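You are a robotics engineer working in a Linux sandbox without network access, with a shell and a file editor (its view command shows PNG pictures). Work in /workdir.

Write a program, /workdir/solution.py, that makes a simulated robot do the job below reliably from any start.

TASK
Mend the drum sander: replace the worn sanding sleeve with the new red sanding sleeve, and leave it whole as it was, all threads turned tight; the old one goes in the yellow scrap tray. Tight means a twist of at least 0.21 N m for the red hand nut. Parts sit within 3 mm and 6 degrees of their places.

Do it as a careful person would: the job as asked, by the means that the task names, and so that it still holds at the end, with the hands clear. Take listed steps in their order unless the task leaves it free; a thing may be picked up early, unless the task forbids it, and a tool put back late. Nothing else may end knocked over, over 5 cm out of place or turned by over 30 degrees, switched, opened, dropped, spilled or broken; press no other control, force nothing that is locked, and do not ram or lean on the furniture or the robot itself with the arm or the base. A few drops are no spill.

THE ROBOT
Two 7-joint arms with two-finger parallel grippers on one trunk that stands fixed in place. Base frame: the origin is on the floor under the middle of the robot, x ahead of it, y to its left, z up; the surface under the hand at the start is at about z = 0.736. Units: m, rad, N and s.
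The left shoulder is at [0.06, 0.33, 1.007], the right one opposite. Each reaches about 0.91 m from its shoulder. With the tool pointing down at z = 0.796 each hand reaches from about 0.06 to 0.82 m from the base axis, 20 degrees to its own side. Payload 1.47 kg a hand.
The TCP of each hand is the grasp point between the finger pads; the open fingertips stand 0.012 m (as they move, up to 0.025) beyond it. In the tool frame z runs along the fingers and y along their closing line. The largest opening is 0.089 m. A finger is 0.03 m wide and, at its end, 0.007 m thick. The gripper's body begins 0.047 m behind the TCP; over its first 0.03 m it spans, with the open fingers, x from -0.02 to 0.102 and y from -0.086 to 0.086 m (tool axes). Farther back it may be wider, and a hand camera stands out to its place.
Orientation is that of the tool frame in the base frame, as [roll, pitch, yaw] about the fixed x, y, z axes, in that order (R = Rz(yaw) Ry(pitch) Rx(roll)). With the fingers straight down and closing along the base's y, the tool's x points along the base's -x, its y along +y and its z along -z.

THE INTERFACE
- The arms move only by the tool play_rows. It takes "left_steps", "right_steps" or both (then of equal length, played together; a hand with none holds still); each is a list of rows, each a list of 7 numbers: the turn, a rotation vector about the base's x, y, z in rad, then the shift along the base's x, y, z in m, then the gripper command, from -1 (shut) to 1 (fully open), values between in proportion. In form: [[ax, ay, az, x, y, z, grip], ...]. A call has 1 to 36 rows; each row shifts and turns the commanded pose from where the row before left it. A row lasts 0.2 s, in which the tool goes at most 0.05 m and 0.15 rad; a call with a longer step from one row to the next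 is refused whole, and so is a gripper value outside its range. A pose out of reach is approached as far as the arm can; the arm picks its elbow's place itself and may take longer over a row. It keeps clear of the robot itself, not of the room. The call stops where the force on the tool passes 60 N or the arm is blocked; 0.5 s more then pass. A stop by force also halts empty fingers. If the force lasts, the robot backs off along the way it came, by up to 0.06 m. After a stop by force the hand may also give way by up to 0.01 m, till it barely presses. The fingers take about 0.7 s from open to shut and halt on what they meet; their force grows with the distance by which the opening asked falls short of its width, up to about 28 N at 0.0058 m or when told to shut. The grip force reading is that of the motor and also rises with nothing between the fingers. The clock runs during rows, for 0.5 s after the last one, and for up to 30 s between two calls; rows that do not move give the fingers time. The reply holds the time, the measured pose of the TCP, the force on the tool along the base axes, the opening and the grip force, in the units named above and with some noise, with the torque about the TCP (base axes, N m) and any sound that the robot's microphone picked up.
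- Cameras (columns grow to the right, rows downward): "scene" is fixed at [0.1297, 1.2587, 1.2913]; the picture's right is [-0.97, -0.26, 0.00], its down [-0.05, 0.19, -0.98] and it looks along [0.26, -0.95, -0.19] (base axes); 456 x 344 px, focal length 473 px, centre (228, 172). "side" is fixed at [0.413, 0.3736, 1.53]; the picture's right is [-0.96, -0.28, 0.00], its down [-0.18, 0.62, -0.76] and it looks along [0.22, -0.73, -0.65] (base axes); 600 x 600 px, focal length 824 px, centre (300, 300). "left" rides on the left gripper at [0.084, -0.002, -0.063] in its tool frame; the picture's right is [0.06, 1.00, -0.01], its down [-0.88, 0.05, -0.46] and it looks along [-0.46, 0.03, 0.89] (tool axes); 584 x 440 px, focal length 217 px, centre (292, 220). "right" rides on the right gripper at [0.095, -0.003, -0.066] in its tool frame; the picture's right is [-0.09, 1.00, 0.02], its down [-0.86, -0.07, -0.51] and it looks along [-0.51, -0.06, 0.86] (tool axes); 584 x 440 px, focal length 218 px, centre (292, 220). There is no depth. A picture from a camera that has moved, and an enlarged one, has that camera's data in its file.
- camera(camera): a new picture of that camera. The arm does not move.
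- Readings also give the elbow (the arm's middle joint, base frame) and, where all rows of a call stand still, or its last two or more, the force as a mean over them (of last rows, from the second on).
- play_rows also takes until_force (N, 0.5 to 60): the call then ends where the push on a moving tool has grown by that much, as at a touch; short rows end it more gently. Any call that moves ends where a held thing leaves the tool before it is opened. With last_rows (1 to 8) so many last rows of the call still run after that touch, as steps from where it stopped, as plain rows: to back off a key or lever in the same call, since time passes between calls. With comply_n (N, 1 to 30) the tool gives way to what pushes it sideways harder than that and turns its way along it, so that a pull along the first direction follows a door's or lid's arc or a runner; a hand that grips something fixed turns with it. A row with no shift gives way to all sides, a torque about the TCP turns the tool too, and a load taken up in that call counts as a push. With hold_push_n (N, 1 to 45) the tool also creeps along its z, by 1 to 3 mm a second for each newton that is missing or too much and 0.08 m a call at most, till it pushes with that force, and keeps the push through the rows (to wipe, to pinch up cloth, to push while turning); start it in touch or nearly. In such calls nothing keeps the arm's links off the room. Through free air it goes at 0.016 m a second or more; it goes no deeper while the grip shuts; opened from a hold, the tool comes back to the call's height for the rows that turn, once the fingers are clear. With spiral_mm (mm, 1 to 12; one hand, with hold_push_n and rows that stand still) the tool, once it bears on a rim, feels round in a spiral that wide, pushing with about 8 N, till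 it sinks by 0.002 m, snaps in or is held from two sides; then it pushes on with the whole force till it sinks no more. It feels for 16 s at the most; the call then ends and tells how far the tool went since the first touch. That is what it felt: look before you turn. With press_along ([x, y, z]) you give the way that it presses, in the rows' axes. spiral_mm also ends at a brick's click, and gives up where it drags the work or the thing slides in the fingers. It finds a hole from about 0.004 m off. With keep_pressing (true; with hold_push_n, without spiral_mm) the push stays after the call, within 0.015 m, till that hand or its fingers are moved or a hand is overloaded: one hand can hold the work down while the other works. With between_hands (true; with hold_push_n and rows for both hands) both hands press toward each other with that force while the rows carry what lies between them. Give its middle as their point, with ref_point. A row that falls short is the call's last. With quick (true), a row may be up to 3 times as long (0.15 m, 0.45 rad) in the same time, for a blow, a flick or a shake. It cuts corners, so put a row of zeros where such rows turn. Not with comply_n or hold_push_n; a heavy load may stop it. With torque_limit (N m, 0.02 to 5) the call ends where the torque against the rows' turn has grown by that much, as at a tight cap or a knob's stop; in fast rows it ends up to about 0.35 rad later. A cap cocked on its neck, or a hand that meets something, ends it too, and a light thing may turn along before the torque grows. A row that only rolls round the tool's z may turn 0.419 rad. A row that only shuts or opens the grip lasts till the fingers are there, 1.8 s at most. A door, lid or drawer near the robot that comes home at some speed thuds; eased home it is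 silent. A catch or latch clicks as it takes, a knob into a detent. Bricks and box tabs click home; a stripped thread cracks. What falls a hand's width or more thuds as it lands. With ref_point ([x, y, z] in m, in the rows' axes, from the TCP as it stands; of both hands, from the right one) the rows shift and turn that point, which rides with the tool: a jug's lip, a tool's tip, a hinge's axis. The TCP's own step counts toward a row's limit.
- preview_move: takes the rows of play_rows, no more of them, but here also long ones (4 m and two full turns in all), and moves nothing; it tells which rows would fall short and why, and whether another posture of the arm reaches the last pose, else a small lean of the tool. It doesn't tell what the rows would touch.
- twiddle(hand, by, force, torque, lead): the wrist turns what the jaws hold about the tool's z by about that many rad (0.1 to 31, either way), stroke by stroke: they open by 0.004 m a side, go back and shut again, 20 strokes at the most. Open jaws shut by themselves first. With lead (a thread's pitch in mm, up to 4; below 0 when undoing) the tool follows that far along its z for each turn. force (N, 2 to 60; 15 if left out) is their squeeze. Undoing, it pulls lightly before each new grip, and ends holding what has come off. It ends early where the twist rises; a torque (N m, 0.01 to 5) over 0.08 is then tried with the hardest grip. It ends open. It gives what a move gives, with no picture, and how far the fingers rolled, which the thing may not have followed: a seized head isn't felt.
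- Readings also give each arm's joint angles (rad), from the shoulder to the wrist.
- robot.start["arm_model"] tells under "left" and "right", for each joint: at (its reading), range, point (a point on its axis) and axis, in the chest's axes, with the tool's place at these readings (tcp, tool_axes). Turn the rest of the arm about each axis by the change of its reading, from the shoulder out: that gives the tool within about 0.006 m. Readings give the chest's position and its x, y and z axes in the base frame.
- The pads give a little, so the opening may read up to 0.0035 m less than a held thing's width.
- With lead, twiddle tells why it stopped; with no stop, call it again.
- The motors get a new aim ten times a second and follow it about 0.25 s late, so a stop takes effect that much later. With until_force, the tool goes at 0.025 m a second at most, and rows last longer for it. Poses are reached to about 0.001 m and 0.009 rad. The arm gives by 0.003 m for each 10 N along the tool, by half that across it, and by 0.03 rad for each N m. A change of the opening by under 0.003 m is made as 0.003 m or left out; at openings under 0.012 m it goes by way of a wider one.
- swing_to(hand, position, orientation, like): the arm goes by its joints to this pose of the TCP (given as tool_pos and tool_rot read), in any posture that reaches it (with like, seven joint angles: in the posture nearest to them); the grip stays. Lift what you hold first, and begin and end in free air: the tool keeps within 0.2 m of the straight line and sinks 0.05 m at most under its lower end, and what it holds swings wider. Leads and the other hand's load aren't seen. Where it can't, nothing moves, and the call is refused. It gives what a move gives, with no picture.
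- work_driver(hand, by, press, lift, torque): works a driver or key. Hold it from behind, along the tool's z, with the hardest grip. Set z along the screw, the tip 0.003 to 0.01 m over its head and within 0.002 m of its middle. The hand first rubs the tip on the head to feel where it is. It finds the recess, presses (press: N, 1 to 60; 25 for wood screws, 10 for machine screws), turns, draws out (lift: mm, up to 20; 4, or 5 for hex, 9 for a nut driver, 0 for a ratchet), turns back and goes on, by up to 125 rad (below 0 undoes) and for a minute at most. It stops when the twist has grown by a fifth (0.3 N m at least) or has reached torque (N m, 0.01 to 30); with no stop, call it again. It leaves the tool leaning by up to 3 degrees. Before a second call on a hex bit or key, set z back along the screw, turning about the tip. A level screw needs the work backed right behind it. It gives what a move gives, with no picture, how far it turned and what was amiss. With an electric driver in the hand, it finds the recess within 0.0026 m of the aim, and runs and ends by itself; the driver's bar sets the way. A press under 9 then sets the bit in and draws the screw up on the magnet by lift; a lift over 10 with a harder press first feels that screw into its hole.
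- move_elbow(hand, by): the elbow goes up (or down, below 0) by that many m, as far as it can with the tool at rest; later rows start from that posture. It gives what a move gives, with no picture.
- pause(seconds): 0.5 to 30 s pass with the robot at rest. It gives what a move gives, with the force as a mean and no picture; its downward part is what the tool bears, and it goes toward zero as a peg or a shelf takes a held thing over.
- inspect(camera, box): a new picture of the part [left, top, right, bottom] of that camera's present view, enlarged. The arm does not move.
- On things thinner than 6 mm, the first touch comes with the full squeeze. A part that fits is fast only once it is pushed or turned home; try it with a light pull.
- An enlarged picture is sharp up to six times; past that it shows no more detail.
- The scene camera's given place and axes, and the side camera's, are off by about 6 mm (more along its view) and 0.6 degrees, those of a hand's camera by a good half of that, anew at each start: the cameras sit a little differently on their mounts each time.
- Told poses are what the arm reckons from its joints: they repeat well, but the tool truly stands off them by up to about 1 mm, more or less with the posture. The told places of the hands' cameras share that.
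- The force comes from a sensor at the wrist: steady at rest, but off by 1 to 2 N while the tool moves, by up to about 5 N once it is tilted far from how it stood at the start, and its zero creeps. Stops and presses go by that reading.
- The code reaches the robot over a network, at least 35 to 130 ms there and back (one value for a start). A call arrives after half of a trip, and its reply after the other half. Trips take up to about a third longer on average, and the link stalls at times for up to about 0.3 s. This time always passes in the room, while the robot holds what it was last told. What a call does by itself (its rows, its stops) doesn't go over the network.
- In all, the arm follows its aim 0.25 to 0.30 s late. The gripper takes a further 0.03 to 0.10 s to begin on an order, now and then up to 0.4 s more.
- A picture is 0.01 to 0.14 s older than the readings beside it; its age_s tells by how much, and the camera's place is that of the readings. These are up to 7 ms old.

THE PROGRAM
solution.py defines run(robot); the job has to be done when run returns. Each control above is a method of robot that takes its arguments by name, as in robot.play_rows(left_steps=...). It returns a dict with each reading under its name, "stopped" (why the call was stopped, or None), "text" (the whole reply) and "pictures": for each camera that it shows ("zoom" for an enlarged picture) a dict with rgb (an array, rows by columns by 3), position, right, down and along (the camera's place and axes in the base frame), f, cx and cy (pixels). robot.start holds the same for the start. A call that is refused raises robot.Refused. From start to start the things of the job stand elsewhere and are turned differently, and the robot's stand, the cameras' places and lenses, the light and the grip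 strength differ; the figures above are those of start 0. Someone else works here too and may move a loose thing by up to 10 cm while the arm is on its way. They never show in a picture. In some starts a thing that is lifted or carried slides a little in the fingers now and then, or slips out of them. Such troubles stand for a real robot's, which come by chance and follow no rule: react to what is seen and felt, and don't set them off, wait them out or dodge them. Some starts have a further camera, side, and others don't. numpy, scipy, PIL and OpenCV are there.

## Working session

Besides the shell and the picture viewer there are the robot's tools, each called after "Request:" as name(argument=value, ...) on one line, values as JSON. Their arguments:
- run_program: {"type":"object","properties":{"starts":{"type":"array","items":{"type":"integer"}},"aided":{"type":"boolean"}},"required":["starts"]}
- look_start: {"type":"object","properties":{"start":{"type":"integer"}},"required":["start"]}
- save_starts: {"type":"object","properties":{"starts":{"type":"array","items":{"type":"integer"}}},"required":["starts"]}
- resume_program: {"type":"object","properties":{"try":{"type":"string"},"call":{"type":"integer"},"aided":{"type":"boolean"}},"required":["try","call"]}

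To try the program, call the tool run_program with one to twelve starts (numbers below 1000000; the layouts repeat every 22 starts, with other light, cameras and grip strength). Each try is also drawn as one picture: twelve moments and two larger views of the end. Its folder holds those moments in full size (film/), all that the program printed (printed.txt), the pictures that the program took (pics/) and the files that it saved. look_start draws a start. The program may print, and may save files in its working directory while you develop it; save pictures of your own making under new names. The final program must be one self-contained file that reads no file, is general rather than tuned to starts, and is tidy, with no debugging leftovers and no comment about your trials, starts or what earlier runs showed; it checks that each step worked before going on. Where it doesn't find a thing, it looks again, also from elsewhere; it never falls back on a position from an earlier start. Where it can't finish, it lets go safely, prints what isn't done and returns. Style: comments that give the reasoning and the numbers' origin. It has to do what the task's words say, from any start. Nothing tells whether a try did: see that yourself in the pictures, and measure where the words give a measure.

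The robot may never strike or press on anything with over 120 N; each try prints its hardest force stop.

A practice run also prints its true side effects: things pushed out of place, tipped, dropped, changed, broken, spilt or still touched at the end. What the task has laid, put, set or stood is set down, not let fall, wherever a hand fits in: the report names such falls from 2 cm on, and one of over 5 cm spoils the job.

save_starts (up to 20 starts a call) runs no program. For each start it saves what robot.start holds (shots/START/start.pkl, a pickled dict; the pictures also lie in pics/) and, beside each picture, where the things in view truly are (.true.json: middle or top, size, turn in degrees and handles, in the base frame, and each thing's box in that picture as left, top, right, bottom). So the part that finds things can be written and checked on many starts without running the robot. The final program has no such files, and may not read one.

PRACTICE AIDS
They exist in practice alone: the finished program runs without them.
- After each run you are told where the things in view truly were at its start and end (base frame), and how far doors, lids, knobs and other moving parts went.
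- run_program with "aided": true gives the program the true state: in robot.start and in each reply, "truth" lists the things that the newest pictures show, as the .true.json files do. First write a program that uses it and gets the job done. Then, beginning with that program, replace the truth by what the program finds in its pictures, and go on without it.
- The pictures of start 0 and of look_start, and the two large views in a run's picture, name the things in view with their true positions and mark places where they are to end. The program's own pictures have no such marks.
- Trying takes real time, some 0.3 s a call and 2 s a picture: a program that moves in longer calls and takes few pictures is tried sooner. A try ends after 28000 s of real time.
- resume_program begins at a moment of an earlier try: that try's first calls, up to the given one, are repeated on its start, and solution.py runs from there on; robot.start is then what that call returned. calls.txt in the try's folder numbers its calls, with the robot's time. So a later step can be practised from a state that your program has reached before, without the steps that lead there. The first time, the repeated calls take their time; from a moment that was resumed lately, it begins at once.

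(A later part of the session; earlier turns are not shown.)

Request:
run_program(starts=[1,2,3,4,5,6,7,8,9,10,11,12], aided=true)

```text
start 1: the program ran to its end; ended at 672 s after 369 calls; force stops 0; side effects: sp nut is still touched; picture: runs/013_start1/film.png
truly, at the start (base frame, m): steel flange middle [0.714, -0.244, 0.762], turned -101.0 degrees; steel flange middle [0.714, -0.244, 0.83], turned -101.0 degrees; small brush wheel middle [0.714, -0.244, 0.871], turned -101.0 degrees; thick washer middle [0.714, -0.244, 0.891], turned -101.0 degrees; red sanding sleeve middle [0.728, -0.131, 0.765], turned 85.0 degrees; red hand nut middle [0.714, -0.244, 0.908], turned 26.0 degrees; worn sanding sleeve middle [0.714, -0.244, 0.796], turned -101.0 degrees; yellow scrap tray top [0.568, -0.4, 0.74], turned 13.0 degrees; wood stain tin middle [0.596, -0.035, 0.795], turned -63.0 degrees
truly, at the end (base frame, m): steel flange middle [0.714, -0.244, 0.762], turned -97.0 degrees; steel flange middle [0.714, -0.244, 0.83], turned -97.0 degrees; small brush wheel middle [0.714, -0.244, 0.871], turned -99.0 degrees; thick washer middle [0.714, -0.244, 0.891], turned -100.0 degrees; red sanding sleeve middle [0.714, -0.244, 0.796], turned 81.0 degrees; red hand nut middle [0.714, -0.244, 0.917], turned -113.0 degrees; worn sanding sleeve middle [0.566, -0.399, 0.769], turned -115.0 degrees; yellow scrap tray top [0.568, -0.4, 0.74], turned 13.0 degrees; leaflet middle [0.946, -0.17, 0.866], turned -107.0 degrees; wood stain tin middle [0.596, -0.035, 0.795], turned -63.0 degrees; yellow scrap tray middle [0.568, -0.4, 0.751], turned 13.0 degrees
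EXC TypeError("can't multiply sequence by non-int of type 'numpy.bool'")

start 2: the program ran to its end; ended at 196 s after 103 calls; force stops 0; side effects: none; picture: runs/013_start2/film.png
truly, at the start (base frame, m): steel flange middle [0.689, -0.252, 0.763], turned -94.0 degrees; steel flange middle [0.689, -0.252, 0.827], turned -94.0 degrees; small brush wheel middle [0.689, -0.252, 0.865], turned -94.0 degrees; thick washer middle [0.689, -0.252, 0.884], turned -94.0 degrees; red sanding sleeve middle [0.481, -0.397, 0.766], turned -34.0 degrees; red hand nut middle [0.689, -0.252, 0.899], turned -126.0 degrees; worn sanding sleeve middle [0.689, -0.252, 0.794], turned -94.0 degrees; yellow scrap tray top [0.685, -0.419, 0.742], turned -112.0 degrees
truly, at the end (base frame, m): 
hand nut: it slipped out of the fingers; trying again
hand nut: there is no free way for the hand; trying again
hand nut: there is no free way for the hand; trying again
EXC Trouble('the hand nut could not be moved')

start 3: the program ran to its end; ended at 477 s after 245 calls; force stops 0; side effects: sp sleeve is still touched; picture: runs/013_start3/film.png
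truly, at the start (base frame, m): steel flange middle [0.707, -0.283, 0.774], turned -100.0 degrees; steel flange middle [0.707, -0.283, 0.837], turned -100.0 degrees; small brush wheel middle [0.707, -0.283, 0.876], turned -100.0 degrees; thick washer middle [0.707, -0.283, 0.894], turned -100.0 degrees; red sanding sleeve middle [0.595, -0.253, 0.777], turned 67.0 degrees; red hand nut middle [0.707, -0.283, 0.907], turned -100.0 degrees; worn sanding sleeve middle [0.707, -0.283, 0.805], turned -100.0 degrees; yellow scrap tray top [0.665, -0.434, 0.753], turned 45.0 degrees
truly, at the end (base frame, m): steel flange middle [0.707, -0.282, 0.774], turned -100.0 degrees; rubber drum middle [0.707, -0.282, 0.805], turned -100.0 degrees; steel flange middle [0.511, -0.509, 0.753], turned -126.0 degrees; brass spacer middle [0.521, -0.199, 0.759], turned -104.0 degrees; small brush wheel middle [0.589, -0.02, 0.765], turned -74.0 degrees; thick washer middle [0.551, -0.119, 0.752], turned 95.0 degrees; red sanding sleeve middle [0.595, -0.254, 0.997], turned 67.0 degrees; red hand nut middle [0.64, -0.109, 0.76], turned 21.0 degrees; worn sanding sleeve middle [0.665, -0.434, 0.781], turned -111.0 degrees; yellow scrap tray top [0.666, -0.434, 0.753], turned 45.0 degrees; yellow scrap tray middle [0.666, -0.434, 0.765], turned 45.0 degrees; leaflet middle [0.922, -0.425, 0.88], turned -97.0 degrees
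washer: it slipped out of the fingers; trying again
new sleeve: it found no way there; nothing moved; trying again
new sleeve: it found no way there; nothing moved; trying again
new sleeve: it found no way there; nothing moved; trying again
EXC Trouble('the new sleeve could not be moved')

start 4: the program ran to its end; ended at 18 s after 15 calls; force stops 0; side effects: none; picture: runs/013_start4/film.png
truly, at the start (base frame, m): steel flange middle [0.672, -0.08, 0.763], turned -90.0 degrees; steel flange middle [0.672, -0.08, 0.83], turned -90.0 degrees; small brush wheel middle [0.672, -0.08, 0.87], turned -90.0 degrees; thick washer middle [0.672, -0.08, 0.889], turned -90.0 degrees; red sanding sleeve middle [0.661, -0.224, 0.767], turned 33.0 degrees; red hand nut middle [0.672, -0.08, 0.906], turned -101.0 degrees; worn sanding sleeve middle [0.672, -0.08, 0.796], turned -90.0 degrees; yellow scrap tray top [0.659, -0.358, 0.742], turned -96.0 degrees; yellow scrap tray middle [0.659, -0.358, 0.753], turned -96.0 degrees
truly, at the end (base frame, m): steel flange middle [0.672, -0.08, 0.763], turned -90.0 degrees; steel flange middle [0.672, -0.08, 0.83], turned -90.0 degrees; small brush wheel middle [0.672, -0.08, 0.87], turned -90.0 degrees; thick washer middle [0.672, -0.08, 0.889], turned -90.0 degrees; red sanding sleeve middle [0.661, -0.224, 0.767], turned 33.0 degrees; red hand nut middle [0.672, -0.08, 0.906], turned -101.0 degrees; worn sanding sleeve middle [0.672, -0.08, 0.796], turned -90.0 degrees; yellow scrap tray top [0.659, -0.358, 0.742], turned -96.0 degrees; yellow scrap tray middle [0.659, -0.358, 0.753], turned -96.0 degrees
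EXC Trouble('stopped (right hand): the arm was blocked; the commanded pose is now the measured one')

start 5: the program ran to its end; ended at 21 s after 15 calls; force stops 0; side effects: none; picture: runs/013_start5/film.png
truly, at the start (base frame, m): steel flange middle [0.675, -0.066, 0.759], turned -90.0 degrees; steel flange middle [0.675, -0.066, 0.826], turned -90.0 degrees; small brush wheel middle [0.675, -0.066, 0.866], turned -90.0 degrees; thick washer middle [0.675, -0.066, 0.886], turned -90.0 degrees; red sanding sleeve middle [0.517, -0.151, 0.763], turned -13.0 degrees; red hand nut middle [0.675, -0.066, 0.903], turned -28.0 degrees; worn sanding sleeve middle [0.675, -0.066, 0.792], turned -90.0 degrees; yellow scrap tray top [0.645, -0.244, 0.738], turned -90.0 degrees; water bottle middle [0.449, -0.315, 0.797], turned 106.0 degrees; yellow scrap tray middle [0.645, -0.244, 0.749], turned -90.0 degrees
truly, at the end (base frame, m): steel flange middle [0.675, -0.066, 0.759], turned -90.0 degrees; steel flange middle [0.675, -0.066, 0.826], turned -90.0 degrees; small brush wheel middle [0.675, -0.066, 0.866], turned -90.0 degrees; thick washer middle [0.675, -0.066, 0.886], turned -90.0 degrees; red sanding sleeve middle [0.517, -0.151, 0.763], turned -13.0 degrees; red hand nut middle [0.675, -0.066, 0.903], turned -28.0 degrees; worn sanding sleeve middle [0.675, -0.066, 0.792], turned -90.0 degrees; yellow scrap tray top [0.645, -0.244, 0.738], turned -90.0 degrees; water bottle middle [0.449, -0.315, 0.797], turned 106.0 degrees; yellow scrap tray middle [0.645, -0.244, 0.749], turned -90.0 degrees
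EXC Trouble('stopped (right hand): the arm was blocked; the commanded pose is now the measured one')

start 6: the program ran to its end; ended at 8 s after 3 calls; force stops 0; side effects: none; picture: runs/013_start6/film.png
truly, at the start (base frame, m): steel flange middle [0.646, -0.023, 0.771], turned -90.0 degrees; steel flange middle [0.646, -0.023, 0.838], turned -90.0 degrees; small brush wheel middle [0.646, -0.023, 0.878], turned -90.0 degrees; thick washer middle [0.646, -0.023, 0.897], turned -90.0 degrees; red sanding sleeve middle [0.678, 0.069, 0.775], turned -142.0 degrees; red hand nut middle [0.646, -0.023, 0.914], turned 173.0 degrees; worn sanding sleeve middle [0.646, -0.023, 0.804], turned -90.0 degrees; yellow scrap tray top [0.621, -0.307, 0.75], turned -96.0 degrees
truly, at the end (base frame, m): steel flange middle [0.646, -0.023, 0.771], turned -90.0 degrees; steel flange middle [0.646, -0.023, 0.838], turned -90.0 degrees; small brush wheel middle [0.646, -0.023, 0.878], turned -90.0 degrees; thick washer middle [0.646, -0.023, 0.897], turned -90.0 degrees; red sanding sleeve middle [0.678, 0.069, 0.775], turned -142.0 degrees; red hand nut middle [0.646, -0.023, 0.914], turned 173.0 degrees; worn sanding sleeve middle [0.646, -0.023, 0.804], turned -90.0 degrees; yellow scrap tray top [0.621, -0.307, 0.75], turned -96.0 degrees; yellow scrap tray middle [0.621, -0.307, 0.76], turned -96.0 degrees
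EXC Trouble('stopped (right hand): the arm was blocked (forearm on something outside); the commanded pose is now the measured one')

start 7: the program ran to its end; ended at 21 s after 15 calls; force stops 0; side effects: none; picture: runs/013_start7/film.png
truly, at the start (base frame, m): steel flange middle [0.664, -0.08, 0.758], turned -89.0 degrees; steel flange middle [0.664, -0.08, 0.823], turned -89.0 degrees; brass spacer middle [0.664, -0.08, 0.836], turned -89.0 degrees; small brush wheel middle [0.664, -0.08, 0.862], turned -89.0 degrees; thick washer middle [0.664, -0.08, 0.881], turned -89.0 degrees; red sanding sleeve middle [0.705, -0.258, 0.761], turned 21.0 degrees; red hand nut middle [0.664, -0.08, 0.897], turned 72.0 degrees; worn sanding sleeve middle [0.664, -0.08, 0.79], turned -89.0 degrees; yellow scrap tray top [0.517, -0.164, 0.737], turned 113.0 degrees; yellow scrap tray middle [0.517, -0.164, 0.747], turned 113.0 degrees
truly, at the end (base frame, m): steel flange middle [0.664, -0.08, 0.758], turned -89.0 degrees; steel flange middle [0.664, -0.08, 0.823], turned -89.0 degrees; brass spacer middle [0.664, -0.08, 0.836], turned -89.0 degrees; small brush wheel middle [0.664, -0.08, 0.862], turned -89.0 degrees; thick washer middle [0.664, -0.08, 0.881], turned -89.0 degrees; red sanding sleeve middle [0.705, -0.258, 0.761], turned 21.0 degrees; red hand nut middle [0.664, -0.08, 0.897], turned 72.0 degrees; worn sanding sleeve middle [0.664, -0.08, 0.79], turned -89.0 degrees; yellow scrap tray top [0.517, -0.164, 0.737], turned 113.0 degrees; yellow scrap tray middle [0.517, -0.164, 0.747], turned 113.0 degrees
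EXC Trouble('stopped (right hand): the arm was blocked; the commanded pose is now the measured one')

start 8: the program ran to its end; ended at 7 s after 3 calls; force stops 0; side effects: none; picture: runs/013_start8/film.png
truly, at the start (base frame, m): steel flange middle [0.668, 0.009, 0.761], turned -86.0 degrees; steel flange middle [0.668, 0.009, 0.826], turned -86.0 degrees; brass spacer middle [0.668, 0.009, 0.839], turned -86.0 degrees; small brush wheel middle [0.668, 0.009, 0.865], turned -86.0 degrees; thick washer middle [0.668, 0.009, 0.883], turned -86.0 degrees; red sanding sleeve middle [0.59, -0.08, 0.764], turned 175.0 degrees; red hand nut middle [0.668, 0.009, 0.897], turned -86.0 degrees; worn sanding sleeve middle [0.668, 0.009, 0.793], turned -86.0 degrees; yellow scrap tray top [0.686, -0.29, 0.74], turned -100.0 degrees; water bottle middle [0.568, 0.15, 0.799], turned -54.0 degrees
truly, at the end (base frame, m): steel flange middle [0.668, 0.009, 0.761], turned -86.0 degrees; steel flange middle [0.668, 0.009, 0.826], turned -86.0 degrees; brass spacer middle [0.668, 0.009, 0.839], turned -86.0 degrees; small brush wheel middle [0.668, 0.009, 0.865], turned -86.0 degrees; thick washer middle [0.668, 0.009, 0.883], turned -86.0 degrees; red sanding sleeve middle [0.59, -0.08, 0.764], turned 175.0 degrees; red hand nut middle [0.668, 0.009, 0.897], turned -86.0 degrees; worn sanding sleeve middle [0.668, 0.009, 0.793], turned -86.0 degrees; yellow scrap tray top [0.686, -0.29, 0.74], turned -100.0 degrees
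EXC Trouble('stopped (right hand): the arm was blocked (forearm on something outside); the commanded pose is now the measured one')

start 9: the program ran to its end; ended at 20 s after 15 calls; force stops 0; side effects: none; picture: runs/013_start9/film.png
truly, at the start (base frame, m): steel flange middle [0.686, -0.038, 0.765], turned -85.0 degrees; steel flange middle [0.686, -0.038, 0.83], turned -85.0 degrees; brass spacer middle [0.686, -0.038, 0.843], turned -85.0 degrees; small brush wheel middle [0.686, -0.038, 0.869], turned -85.0 degrees; thick washer middle [0.686, -0.038, 0.888], turned -85.0 degrees; red sanding sleeve middle [0.581, -0.183, 0.768], turned 136.0 degrees; red hand nut middle [0.686, -0.038, 0.904], turned 33.0 degrees; worn sanding sleeve middle [0.686, -0.038, 0.797], turned -85.0 degrees; yellow scrap tray top [0.707, -0.283, 0.744], turned -90.0 degrees
truly, at the end (base frame, m): steel flange middle [0.686, -0.038, 0.765], turned -85.0 degrees; steel flange middle [0.686, -0.038, 0.83], turned -85.0 degrees; brass spacer middle [0.686, -0.038, 0.843], turned -85.0 degrees; small brush wheel middle [0.686, -0.038, 0.869], turned -85.0 degrees; thick washer middle [0.686, -0.038, 0.888], turned -85.0 degrees; red sanding sleeve middle [0.581, -0.183, 0.768], turned 136.0 degrees; red hand nut middle [0.686, -0.038, 0.904], turned 33.0 degrees; worn sanding sleeve middle [0.686, -0.038, 0.797], turned -85.0 degrees; yellow scrap tray top [0.707, -0.283, 0.744], turned -90.0 degrees; yellow scrap tray middle [0.707, -0.283, 0.756], turned -90.0 degrees
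EXC Trouble('stopped (right hand): the arm was blocked; the commanded pose is now the measured one')

start 10: the program ran to its end; ended at 7 s after 3 calls; force stops 0; side effects: none; picture: runs/013_start10/film.png
truly, at the start (base frame, m): steel flange middle [0.682, -0.101, 0.764], turned -96.0 degrees; steel flange middle [0.682, -0.101, 0.827], turned -96.0 degrees; small brush wheel middle [0.682, -0.101, 0.865], turned -96.0 degrees; thick washer middle [0.682, -0.101, 0.884], turned -96.0 degrees; red sanding sleeve middle [0.742, -0.201, 0.768], turned -64.0 degrees; red hand nut middle [0.682, -0.101, 0.897], turned -96.0 degrees; worn sanding sleeve middle [0.682, -0.101, 0.795], turned -96.0 degrees; yellow scrap tray top [0.575, -0.228, 0.744], turned 17.0 degrees; yellow scrap tray middle [0.575, -0.228, 0.754], turned 17.0 degrees; wood stain tin middle [0.584, 0.101, 0.799], turned 114.0 degrees
truly, at the end (base frame, m): steel flange middle [0.682, -0.101, 0.764], turned -96.0 degrees; steel flange middle [0.682, -0.101, 0.827], turned -96.0 degrees; small brush wheel middle [0.682, -0.101, 0.865], turned -96.0 degrees; thick washer middle [0.682, -0.101, 0.884], turned -96.0 degrees; red sanding sleeve middle [0.742, -0.201, 0.768], turned -64.0 degrees; red hand nut middle [0.682, -0.101, 0.897], turned -96.0 degrees; worn sanding sleeve middle [0.682, -0.101, 0.795], turned -96.0 degrees; yellow scrap tray top [0.575, -0.228, 0.744], turned 17.0 degrees; yellow scrap tray middle [0.575, -0.228, 0.754], turned 17.0 degrees
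EXC Trouble('stopped (right hand): the arm was blocked (forearm on something outside); the commanded pose is now the measured one')

start 11: the program ran to its end; ended at 8 s after 3 calls; force stops 0; side effects: none; picture: runs/013_start11/film.png
truly, at the start (base frame, m): steel flange middle [0.686, -0.129, 0.772], turned -99.0 degrees; steel flange middle [0.686, -0.129, 0.835], turned -99.0 degrees; small brush wheel middle [0.686, -0.129, 0.874], turned -99.0 degrees; thick washer middle [0.686, -0.129, 0.892], turned -99.0 degrees; red sanding sleeve middle [0.755, -0.249, 0.775], turned 172.0 degrees; red hand nut middle [0.686, -0.129, 0.905], turned -99.0 degrees; worn sanding sleeve middle [0.686, -0.129, 0.803], turned -99.0 degrees; yellow scrap tray top [0.483, -0.219, 0.752], turned 53.0 degrees; glue bottle middle [0.613, 0.054, 0.835], turned 5.0 degrees; wood stain tin middle [0.503, -0.485, 0.807], turned 23.0 degrees; yellow scrap tray middle [0.483, -0.219, 0.762], turned 53.0 degrees
truly, at the end (base frame, m): steel flange middle [0.686, -0.129, 0.772], turned -99.0 degrees; steel flange middle [0.686, -0.129, 0.835], turned -99.0 degrees; small brush wheel middle [0.686, -0.129, 0.874], turned -99.0 degrees; thick washer middle [0.686, -0.129, 0.892], turned -99.0 degrees; red sanding sleeve middle [0.755, -0.249, 0.775], turned 172.0 degrees; red hand nut middle [0.686, -0.129, 0.905], turned -99.0 degrees; worn sanding sleeve middle [0.686, -0.129, 0.803], turned -99.0 degrees; yellow scrap tray top [0.483, -0.219, 0.752], turned 53.0 degrees; yellow scrap tray middle [0.483, -0.219, 0.762], turned 53.0 degrees; wood stain tin middle [0.503, -0.485, 0.807], turned 23.0 degrees
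EXC Trouble('stopped (right hand): the arm was blocked; the commanded pose is now the measured one')

start 12: the program ran to its end; ended at 19 s after 15 calls; force stops 0; side effects: none; picture: runs/013_start12/film.png
truly, at the start (base frame, m): steel flange middle [0.667, -0.118, 0.767], turned -93.0 degrees; steel flange middle [0.667, -0.118, 0.834], turned -93.0 degrees; brass spacer middle [0.667, -0.118, 0.848], turned -93.0 degrees; small brush wheel middle [0.667, -0.118, 0.875], turned -93.0 degrees; thick washer middle [0.667, -0.119, 0.895], turned -93.0 degrees; red sanding sleeve middle [0.617, -0.211, 0.77], turned -114.0 degrees; red hand nut middle [0.667, -0.118, 0.909], turned -93.0 degrees; worn sanding sleeve middle [0.667, -0.118, 0.8], turned -93.0 degrees; yellow scrap tray top [0.655, -0.413, 0.745], turned -98.0 degrees
truly, at the end (base frame, m): steel flange middle [0.667, -0.118, 0.767], turned -93.0 degrees; steel flange middle [0.667, -0.118, 0.834], turned -93.0 degrees; brass spacer middle [0.667, -0.118, 0.848], turned -93.0 degrees; small brush wheel middle [0.667, -0.118, 0.875], turned -93.0 degrees; thick washer middle [0.667, -0.119, 0.895], turned -93.0 degrees; red sanding sleeve middle [0.617, -0.211, 0.77], turned -114.0 degrees; red hand nut middle [0.667, -0.118, 0.909], turned -93.0 degrees; worn sanding sleeve middle [0.667, -0.118, 0.8], turned -93.0 degrees; yellow scrap tray top [0.655, -0.413, 0.745], turned -98.0 degrees; yellow scrap tray middle [0.655, -0.413, 0.755], turned -98.0 degrees
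EXC Trouble('stopped (right hand): the arm was blocked; the commanded pose is now the measured one')
```

```bash
cd /workdir && ls && wc -l src/*.py && cat src/a_head.py src/e_arm.py
```

```text
build.sh
dev_tail.py
ed.py
lg.sh
lib0.py
m2.py
m3.py
mont.py
pics
rec.py
runs
shots
solution.py
src
start0
summ.py
t_bench.py
t_cal.py
t_dims.py
t_fit.py
t_kin.py
t_map.py
t_sph.py
x1.py
  135 src/a_head.py
  104 src/b_parts.py
  271 src/c_vision.py
   89 src/d_bench.py
  208 src/e_arm.py
  111 src/f_plan.py
  612 src/g_job.py
 1530 total
"""Replace the worn sleeve of the drum sander.

The right arm does the work and its camera does the looking.  It surveys the
bench, undoes the hand nut, parks the parts that sit over the sleeve, stands
the worn sleeve in the scrap tray, slides the new one on, rebuilds the stack
and tightens the nut.  Each part is looked for just before it is taken,
measured in the fingers before it is fitted, and checked on its seat.

Units are m, rad and N unless a name or comment says otherwise.
"""
from collections import namedtuple

import cv2
import numpy as np
from scipy import ndimage, optimize
from scipy.spatial.transform import Rotation

MM = 0.001
DEG = np.pi / 180
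UP = np.array([0.0, 0.0, 1.0])
UPRIGHT = np.eye(3)


class Trouble(Exception):
    """A step did not work."""


class Dropped(Trouble):
    """The held part has left the fingers."""


# ------------------------------------------------------------------ geometry

def turn(vector):
    return Rotation.from_rotvec(vector).as_matrix()


def turn_between(start, end):
    return Rotation.from_matrix(end @ np.swapaxes(start, -1, -2)).as_rotvec()


def length(vectors):
    return np.linalg.norm(vectors, axis=-1)


def unit(vectors):
    return vectors / (length(vectors)[..., None] + 1e-12)


class Pose(namedtuple("Pose", "pos rot")):
    """A frame: its origin and its axes (columns) in the base frame."""

    def to_base(self, points):
        return np.asarray(points) @ self.rot.T + self.pos

    def to_own(self, points):
        return (np.asarray(points) - self.pos) @ self.rot

    def shifted(self, shift):
        return Pose(self.pos + shift, self.rot)

    def turned(self, vector, pivot):
        rot = turn(vector)
        return Pose(pivot + rot @ (self.pos - pivot), rot @ self.rot)

    def carried(self, before, after):
        """This frame after the frame it rides on went from before to after."""
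        return Pose(after.to_base(before.to_own(self.pos)),
                    after.rot @ before.rot.T @ self.rot)


def stacked(poses):
    """Many poses as one whose fields have a leading axis."""
    return Pose(*map(np.array, zip(*poses)))


def heading_of(rot):
    """The compass direction of the camera's side of a tool."""
    return np.arctan2(rot[0, 1], -rot[1, 1])


def lean_of(rot):
    return np.arccos(np.clip(-rot[2, 2], -1, 1))


def line(start, end, step=0.04):
    """Poses after start up to end, each within the limits of one row."""
    shift, vector = end.pos - start.pos, turn_between(start.rot, end.rot)
    count = int(max(length(shift) / step, length(vector) / 0.14)) + 1
    return [Pose(start.pos + shift * k, turn(vector * k) @ start.rot)
            for k in np.arange(1, count + 1) / count]


def attitude(heading, lean=0.0):
    """Tool axes with the camera toward heading and the closing line level.

    The hand leans away from the camera's side, so the camera comes on top.
    """
    down = np.diag([1.0, -1.0, -1.0])
    return turn(heading * UP) @ turn([0, -lean, 0]) @ down


# --------------------------------------------------------------- the gripper

WIDEST = 0.089
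FINGER_HALF_WIDTH = 0.015


def fingertip(opening):
    """How far the tips stand beyond the TCP.

    The fingers ride on 55 mm links, which gives the 12 mm (open) to 25 mm
    (shut) of the data sheet.
    """
    across = 0.0355 - (WIDEST - opening) / 2
    return np.sqrt(0.055 ** 2 - across ** 2) - 0.030


def fingers_hide(points, eye, opening):
    """Which points (tool frame) a finger, its link or the palm hides."""
    half, tip = opening / 2, fingertip(opening)
    boxes = [((-0.016, half + 0.0007, -0.030), (0.016, half + 0.012, tip + MM)),
             ((-0.020, half + 0.003, -0.050), (0.020, half + 0.030, tip - 0.028)),
             ((-0.022, 0.0, -0.090), (0.022, 0.090, -0.044))]
    hidden = np.zeros(len(points), bool)
    for mirror in ([1, 1, 1], [1, -1, 1]):
        origin, ray = eye * mirror, (points - eye) * mirror + 1e-9
        for low, high in boxes:
            one, other = (low - origin) / ray, (high - origin) / ray
            enter = np.minimum(one, other).max(axis=1)
            leave = np.maximum(one, other).min(axis=1)
            hidden |= (enter < leave) & (enter < 1) & (leave > 0)
    return hidden


# ------------------------------------------------------------------- the arm

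# Lengths read off robot.start["arm_model"].
SHOULDER = np.array([0.06, -0.33, 1.007])
ARM_LENGTH = 0.645   # shoulder to wrist, nearly stretched
HAND_LENGTH = 0.247  # wrist to TCP, along the tool
WRIST_OFFSET = 0.076  # wrist to the tool's axis


def bearing(point):
    return np.arctan2(point[1] - SHOULDER[1], point[0] - SHOULDER[0])


def spare_reach(tool):
    shoulder = tool.to_own(SHOULDER)
    return ARM_LENGTH - np.hypot(length(shoulder[:2]) - WRIST_OFFSET, shoulder[2] + HAND_LENGTH)


class Chain:
    """The arm's links; works on many postures at once."""

    def __init__(self, start, side):
        model = start["arm_model"][side]
        chest = Pose(np.array(start["chest position"]), np.transpose(start["chest axes"]))
        self.zero, self.limits = np.array(model["at"]), np.transpose(model["range"])
        self.points, self.axes = chest.to_base(model["point"]), unit(model["axis"] @ chest.rot.T)
        self.tool = Pose(chest.to_base(model["tcp"]), chest.rot @ np.transpose(model["tool_axes"]))

    def unfold(self, postures):
        """The tool's poses, and a point on each joint's axis and that axis."""
        shift, rot = np.zeros((len(postures), 3)), np.tile(UPRIGHT, (len(postures), 1, 1))
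        points, axes = [], []
        for point, axis, angles in zip(self.points, self.axes, (postures - self.zero).T):
            points.append(rot @ point + shift)
            axes.append(rot @ axis)
            rot = turn(axes[-1] * angles[:, None]) @ rot
            shift = points[-1] - rot @ point
        tools = Pose(rot @ self.tool.pos + shift, rot @ self.tool.rot)
        return tools, np.stack(points, axis=1), np.stack(axes, axis=1)

    def follow(self, postures, goals, rounds=3):
        """Bring the tool to the goals with the least joint motion, as the
        robot does in rows.  Returns the postures, and which are sound."""
        for _ in range(rounds):
            tools, points, axes = self.unfold(postures)
            errors = np.c_[goals.pos - tools.pos, turn_between(tools.rot, goals.rot)]
            effects = np.concatenate([np.cross(axes, tools.pos[:, None] - points), axes], axis=2)
            damped = np.swapaxes(effects, 1, 2) @ effects + 2e-4 * np.eye(6)
            steps = (effects @ np.linalg.solve(damped, errors[..., None]))[..., 0]
            postures = postures + steps / np.maximum(1, abs(steps).max(axis=1) / 0.3)[:, None]
        within = (postures > self.limits[0] + 0.1) & (postures < self.limits[1] - 0.1)
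        return postures, within.all(axis=1) & (length(errors) < 0.005)

    def solve(self, goals, swing=0.0):
        """Postures with the elbow up, or swung to the left, and the wrist unwound."""
        facing = bearing((goals.pos - HAND_LENGTH * goals.rot[:, :, 2]).T)
        rots = np.moveaxis(goals.rot, 0, -1)
        seeds = np.broadcast_arrays(facing + swing, 0.3, -swing, 2.0, 0.0,
                                    1.0 - 1.3 * lean_of(rots), facing - heading_of(rots))
        return self.follow(np.transpose(seeds), goals, rounds=25)


class Arm:
    """One arm: its latest readings and its moves.

    Rows are steps from the commanded pose, so that is kept as aim; the
    measured pose, tool, scatters round it by half a millimetre.
    """

    def __init__(self, robot, side):
        self.robot, self.side = robot, side
        self.chain = Chain(robot.start, side)
        self.asked_opening = WIDEST
        self.least_opening = 0.0  # under this, what was held is gone
        self._read(robot.start)

    def _read(self, reply, aim=None):
        """Take in a reply; returns why the arm stopped early, if it did."""
        def reading(name):
            return np.array(reply[f"{self.side}_{name}"])

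        self.tool = Pose(reading("tool_pos"),
                         Rotation.from_euler("xyz", reading("tool_rot")).as_matrix())
        self.force, self.moment = reading("contact_force"), reading("moment")
        self.joints, self.opening = reading("joint angles"), float(reading("gripper_width"))
        stop = reply.get("stopped") or ("out of reach" if "out of reach" in reply["text"] else None)
        self.aim = self.tool if stop or aim is None else aim
        if self.least_opening and (self.opening < self.least_opening or "left the tool" in str(stop)):
            self.least_opening = 0.0
            raise Dropped("it slipped out of the fingers")
        return stop

    def play(self, poses, **options):
        """Go through the poses; returns why the arm stopped early, if it did."""
        grip = 2 * self.asked_opening / WIDEST - 1
        for first in range(0, len(poses), 36):
            part = poses[first:first + 36]
            rows = [np.r_[turn_between(a.rot, b.rot), b.pos - a.pos, grip].tolist()
                    for a, b in zip([self.aim] + part, part)]
            stop = self._read(self.robot.play_rows(**{f"{self.side}_steps": rows}, **options), part[-1])
            if stop:
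                return stop
        return None

    def rest(self, seconds=0.5):
        self._read(self.robot.pause(seconds=seconds), self.aim)

    def go(self, goal):
        """Move straight through free air."""
        for _ in range(3):
            stop = self.play(line(self.aim, goal) + [goal])
            if stop:
                raise Trouble(stop)
            if length(self.tool.pos - goal.pos) < 1.5 * MM:
                return
            self.aim = self.tool

    def swing(self, goal, posture=None):
        """Move through free air by the joints, into a chosen posture."""
        if posture is None:
            posture = self.chain.solve(stacked([goal]), swing=0.4)[0][0]
        try:
            stop = self._read(self.robot.swing_to(
                hand=self.side, position=goal.pos.tolist(), like=posture.tolist(),
                orientation=Rotation.from_matrix(goal.rot).as_euler("xyz").tolist()), goal)
        except self.robot.Refused as refusal:
            stop = str(refusal)
        if stop:
            raise Trouble(stop)

    def settle(self, goal, tolerance=(0.5, 0.5, 1.0)):
        """Go to a pose, and try to come within so many mm along each axis."""
        self.go(goal)
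        for _ in range(6):
            error = self.tool.pos - goal.pos
            if length(error / tolerance) < MM:
                break
            self.aim = self.aim.shifted(0.5 * error)
            self.go(goal)

    def feel(self, height, force=4.0):
        """Take the TCP straight up or down to a height, or until something
        resists; tells whether it did.

        The reading wavers by 1 to 2 N in motion, so a stop counts only if it
        comes again at the same place.
        """
        start, last = self.aim, None
        for _ in range(5):
            end = start.shifted((height - start.pos[2]) * UP)
            stop = self.play(line(self.aim, end, step=0.004), until_force=force)
            if not stop:
                return False
            if "as was asked" not in stop:
                raise Trouble(stop)
            self.aim = start.shifted((self.tool.pos[2] - start.pos[2]) * UP)
            if last is not None and abs(self.tool.pos[2] - last) < 0.5 * MM:
                break
            last = self.tool.pos[2]
        return True

    def feel_round(self, force):
        """Push down and search in a spiral for the place where it sinks in."""
        self.play([self.aim] * 5, hold_push_n=force, press_along=[0, 0, -1], spiral_mm=3)
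        self.aim = self.tool

    def set_fingers(self, opening):
        self.asked_opening, self.least_opening = min(opening, WIDEST), 0.0
        self.play([self.aim] * 2)


class Camera:
    """The camera on an arm's hand."""

    def __init__(self, robot, arm):
        self.robot, self.arm = robot, arm
        self.first = View(robot.start["pictures"][arm.side], arm.tool, arm.opening)
        self.place = self.first.tool.to_own(self.first.told.pos)
        self.error, self.white = np.zeros(6), None

    def _view(self, picture):
        view = View(picture, self.arm.tool, self.arm.opening)
        view.calibrate(self.error)
        view.white = self.white
        return view

    def calibrate(self, views):
        self.error = bracket_error(views)
        # Most of what the hand sees is the grey table.
        self.white = np.median([view.rgb[::4, ::4] for view in views], axis=(0, 1, 2))
        for view in views:
            view.calibrate(self.error)
            view.white = self.white

    def look(self):
        return self._view(self.robot.camera(camera=self.arm.side)["pictures"][self.arm.side])

    def look_closely(self, middle, radius):
        """An enlarged picture of a ball of room."""
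        tool, first = self.arm.tool, self.first
        ball = middle + radius * np.vstack([UPRIGHT, -UPRIGHT]) @ tool.rot.T
        pixels = first.project(first.tool.to_base(tool.to_own(ball)))
        half = first.size / 2 * np.clip((np.ptp(pixels, axis=0) / first.size).max(), 1 / 6, 0.9)
        centre = np.clip(pixels.mean(axis=0), half, first.size - half)
        box = [int(edge) for edge in np.r_[centre - half, centre + half]]
        return self._view(self.robot.inspect(camera=self.arm.side, box=box)["pictures"]["zoom"])
```

```bash
cd /workdir && cat src/f_plan.py src/d_bench.py
```

```text
# ------------------------------------------------------------ keeping clear

class Planner:
    """Picks postures and ways that keep hand and arm clear of everything.

    Things that are not in the bench's map are passed in as posts: upright
    cylinders (x, y, top, radius).
    """

    WANTED = 0.035  # more room than this earns nothing

    def __init__(self, arm, camera, bench):
        self.arm, self.chain, self.camera, self.bench = arm, arm.chain, camera, bench

    def _hand_balls(self, opening, load):
        """Balls (x, y, z, radius; tool frame) round fingers, palm, camera and load."""
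        half = opening / 2
        balls = [(0, 0, -0.16, 0.05), (0, 0, -0.205, 0.05), (0, 0, -0.25, 0.055),
                 (-0.045, 0, -0.11, 0.03), (0.055, 0, -0.105, 0.018),
                 (*(self.camera.place + [0.006, 0, -0.01]), 0.03)]
        for side in (1, -1):
            balls += [(x, side * (half + 0.005), z, 0.011)
                      for x in (-0.008, 0.008) for z in (0.012, -0.008)]
            balls += [(0, side * (half + 0.018), -0.035, 0.018), (0, side * 0.025, -0.078, 0.03),
                      (0, side * (half + 0.022), -0.06, 0.02), (0, side * 0.015, -0.115, 0.042)]
        if load:
            balls.append((*self.arm.tool.to_own(load.middle), max(load.radius, load.height / 2)))
        return np.array(balls)

    def room(self, postures, opening, posts, load=None):
        """The least free room round hand and forearm in each posture."""
        tools, points, axes = self.chain.unfold(postures)
        hand = self._hand_balls(opening, load)
        # The elbow's housing stands out 0.125 m along its axis.
        links = [points[:, 3] + across * axes[:, 3] for across in (-0.065, 0.065)]
        links += [points[:, 5] - back * axes[:, 4] + across * axes[:, 5]
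                  for back in (0, 0.08, 0.16) for across in (-0.03, 0.03)]
        links += [points[:, 5] - 0.25 * axes[:, 4] + across * axes[:, 3] for across in (-0.05, 0.05)]
        middles = np.concatenate([tools.pos[:, None] + hand[:, :3] @ np.swapaxes(tools.rot, 1, 2),
                                  np.stack(links, axis=1)], axis=1)
        room = self.bench.distance(middles)
        for x, y, top, radius in posts:
            beside, over = length(middles[..., :2] - [x, y]) - radius, middles[..., 2] - top
            room = np.minimum(room, np.hypot(beside.clip(0), over.clip(0)))
        return (room - np.r_[hand[:, 3], [0.06] * len(links)]).min(axis=1)

    def _slide(self, postures, starts, shifts):
        """The postures along straight shifts of the tool, and which ways are sound."""
        trail, sound = [postures], True
        for share in np.linspace(0, 1, 9)[1:]:
            postures, fine = self.chain.follow(postures, starts.shifted(share * shifts))
            sound = sound & fine
            trail.append(postures)
        return np.array(trail), sound

    def rate(self, tools, lift, opening, posts):
        """How well each tool pose can be reached from lift above it (the room
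        left, so under 0 is bad), and the posture to have up there."""
        tools, merits, tops = stacked(tools), [], []
        for swing in (0.0, 0.7, 1.4):
            postures, solved = self.chain.solve(tools, swing)
            trail, sound = self._slide(postures, tools, lift * UP)
            room = np.minimum(*(self.room(trail[end], opening, posts) for end in (0, -1)))
            # Much joint motion over so short a way means a singular posture.
            unrest = abs(np.diff(trail, axis=0)).sum(axis=0).max(axis=1)
            merit = np.minimum(room, self.WANTED) - 0.015 * (unrest - 0.6).clip(0) - 0.002 * swing
            merits.append(np.where(solved & sound, merit, -1.0))
            tops.append(trail[-1])
        best = np.argmax(merits, axis=0), np.arange(len(tools.pos))
        return np.array(merits)[best], np.array(tops)[best]

    @staticmethod
    def _raised(tool, height, inward):
        """The pose at a height, drawn toward the shoulder as far as needed."""
        toward = unit((SHOULDER - tool.pos) * [1, 1, 0])
        least = min(spare_reach(tool), 0.015)
        tool = tool.shifted(max(0, height - tool.pos[2]) * UP + inward * toward)
        for _ in range(30):
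            if spare_reach(tool) >= least:
                break
            tool = tool.shifted(0.005 * toward)
        return tool

    def travel(self, goal, posture, posts, load=None):
        """Go up, swing over and go down by the shortest roomy way; tells
        whether there is one."""
        arm, table = self.arm, self.bench.table
        posts = posts + [(0, 0, table + 0.01, np.inf)]
        ways = [(self._raised(arm.aim, height, first), self._raised(goal, height, second))
                for height in table + np.arange(0.12, 0.45, 0.04)
                for first, second in ((0, 0), (0.08, 0), (0, 0.08), (0.08, 0.08), (0.16, 0.16))]
        (up, up_sound), (down, down_sound) = (
            self._slide(np.tile(joints, (len(ways), 1)), end, stacked(vias).pos - end.pos)
            for joints, end, vias in zip((arm.joints, posture), (arm.aim, goal), zip(*ways)))
        trail = np.concatenate([up, np.linspace(up[-1], down[-1], 30), down[::-1]])
        room = self.room(trail.reshape(-1, 7), arm.opening, posts, load).reshape(trail.shape[:2])
        path = self.chain.unfold(trail.reshape(-1, 7))[0].pos.reshape(len(trail), -1, 3)
        steps = length(np.diff(path, axis=0)) + 0.05 * abs(np.diff(trail, axis=0)).max(axis=2)
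        costs = (steps * (1 + 40 * (1 - room[1:] / self.WANTED).clip(0) ** 2)).sum(axis=0)
        # A way may be as tight as its ends are, but no tighter.
        free = up_sound & down_sound & (room.min(axis=0) > min(room[0, 0], room[-1, 0], 0.006) - 0.003)
        if not free.any():
            return False
        best = np.where(free, costs, np.inf).argmin()
        if length(ways[best][0].pos - arm.aim.pos) > MM:
            arm.go(ways[best][0])
        arm.swing(ways[best][1], down[-1, best])
        arm.go(goal)
        return True


# ----------------------------------------------------------------- the bench

class Bench:
    """The table's height, and how high things stand on each cell of it."""

    CELL = 0.01
    CORNER = np.array([-0.2, -1.0])
    SHAPE = (140, 160)
    TALLEST = 30  # cells; what no ray has passed is taken to be this high

    def __init__(self, pairs):
        clouds = [stereo_points(*pair) for pair in pairs]
        levels = np.concatenate([cloud[cloud[:, 0] > 0.35, 2] for cloud in clouds])
        counts, bins = np.histogram(levels, np.arange(0.6, 0.9, 0.004))
        if counts.max() < 5000:
            raise Trouble("the table is not in sight")
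        self.table = np.median(levels[abs(levels - bins[counts.argmax()] - 0.002) < 0.008])

        hits = [self._count(cloud) for cloud in clouds]
        agreed = sum(ndimage.maximum_filter(hit, 3) >= 3 for hit in hits) >= 2
        solid = agreed & (sum(hits) >= 5)
        # Plain faces give no points, so free room is proved instead: the air
        # is clear wherever the camera has looked through it at a surface.
        passes = 0
        for (view, _), cloud in zip(pairs, clouds):
            sure = ndimage.map_coordinates(solid, self._cells(cloud).T, order=0)
            cloud = cloud[sure | (abs(cloud[:, 2] - self.table) < 0.008)][::2]
            for share in np.arange(0, 0.65, 0.012):
                passes = passes + self._count(cloud + share * (view.camera.pos - cloud))
        layers = np.arange(self.TALLEST + 1)
        carved = ndimage.median_filter(np.where(passes >= 3, layers, self.TALLEST).min(axis=2), 3)
        self.heights = np.maximum(carved, (solid * layers).max(axis=2))

        # The robot's black stand is as high as the table, so colour counts too.
        views = {view for pair in pairs for view in pair}
        flat = ndimage.binary_closing(solid[..., 0], iterations=2)
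        flat &= colour_share(views, "table", self.points(0.0)) > 0.4
        labels, _ = ndimage.label(ndimage.binary_opening(flat, iterations=2))
        self.bare = labels == np.bincount(labels[labels > 0]).argmax()
        top = np.argwhere(self.bare)
        rim = ~ndimage.binary_erosion(self._hull(top), iterations=3)
        self.heights[rim] = (solid * layers).max(axis=2)[rim]
        # Walls may stand along the table's back and right end.  Toward the
        # robot and to the left the room is open; the slants allow for a table
        # turned by 12 degrees.
        room = self._hull(np.vstack([top, top + [-70, 15], top + [-12, 60], top + [-82, 75]]))
        self.heights[~room] = 3 * self.TALLEST
        self._distance = None

    def _cells(self, points):
        return (points - np.r_[self.CORNER, self.table]) / self.CELL

    def _count(self, points):
        shape = self.SHAPE + (self.TALLEST + 1,)
        cells = np.rint(self._cells(points)).astype(int)
        cells = cells[np.all((cells >= 0) & (cells < shape), axis=1)]
        return np.bincount(np.ravel_multi_index(cells.T, shape),
                           minlength=np.prod(shape)).reshape(shape)

    def _hull(self, cells):
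        corners = cv2.convexHull(cells[:, ::-1].astype(np.int32))
        return cv2.fillConvexPoly(np.zeros(self.SHAPE, np.uint8), corners, 1) > 0

    def points(self, height, split=1):
        """The cells, each split so many times, at a height over the table."""
        cells = np.moveaxis(np.indices(np.multiply(self.SHAPE, split)), 0, -1)
        return np.insert(self.CORNER + cells * self.CELL / split, 2, self.table + height, axis=-1)

    def forget(self, middle, radius):
        """Take a thing out of the map that is kept track of by itself."""
        inside = length(self.points(0.0)[..., :2] - middle[:2]) < radius
        self.heights[inside] = 0
        self._distance = None

    def bare_radius(self):
        """For each cell, how far bare table reaches round it."""
        bare = ndimage.binary_closing(self.bare) & (self.heights <= 1)
        return ndimage.distance_transform_edt(bare) * self.CELL

    def distance(self, points):
        """From each point to the nearest thing that stands on the table."""
        if self._distance is None:
            heights = np.where(self.heights > 1, self.heights, -1)
            air = np.arange(3 * self.TALLEST) > heights[..., None]
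            self._distance = (ndimage.distance_transform_edt(air) - 0.5) * self.CELL
        return ndimage.map_coordinates(self._distance, np.moveaxis(self._cells(points), -1, 0),
                                       order=1, mode="nearest")
```

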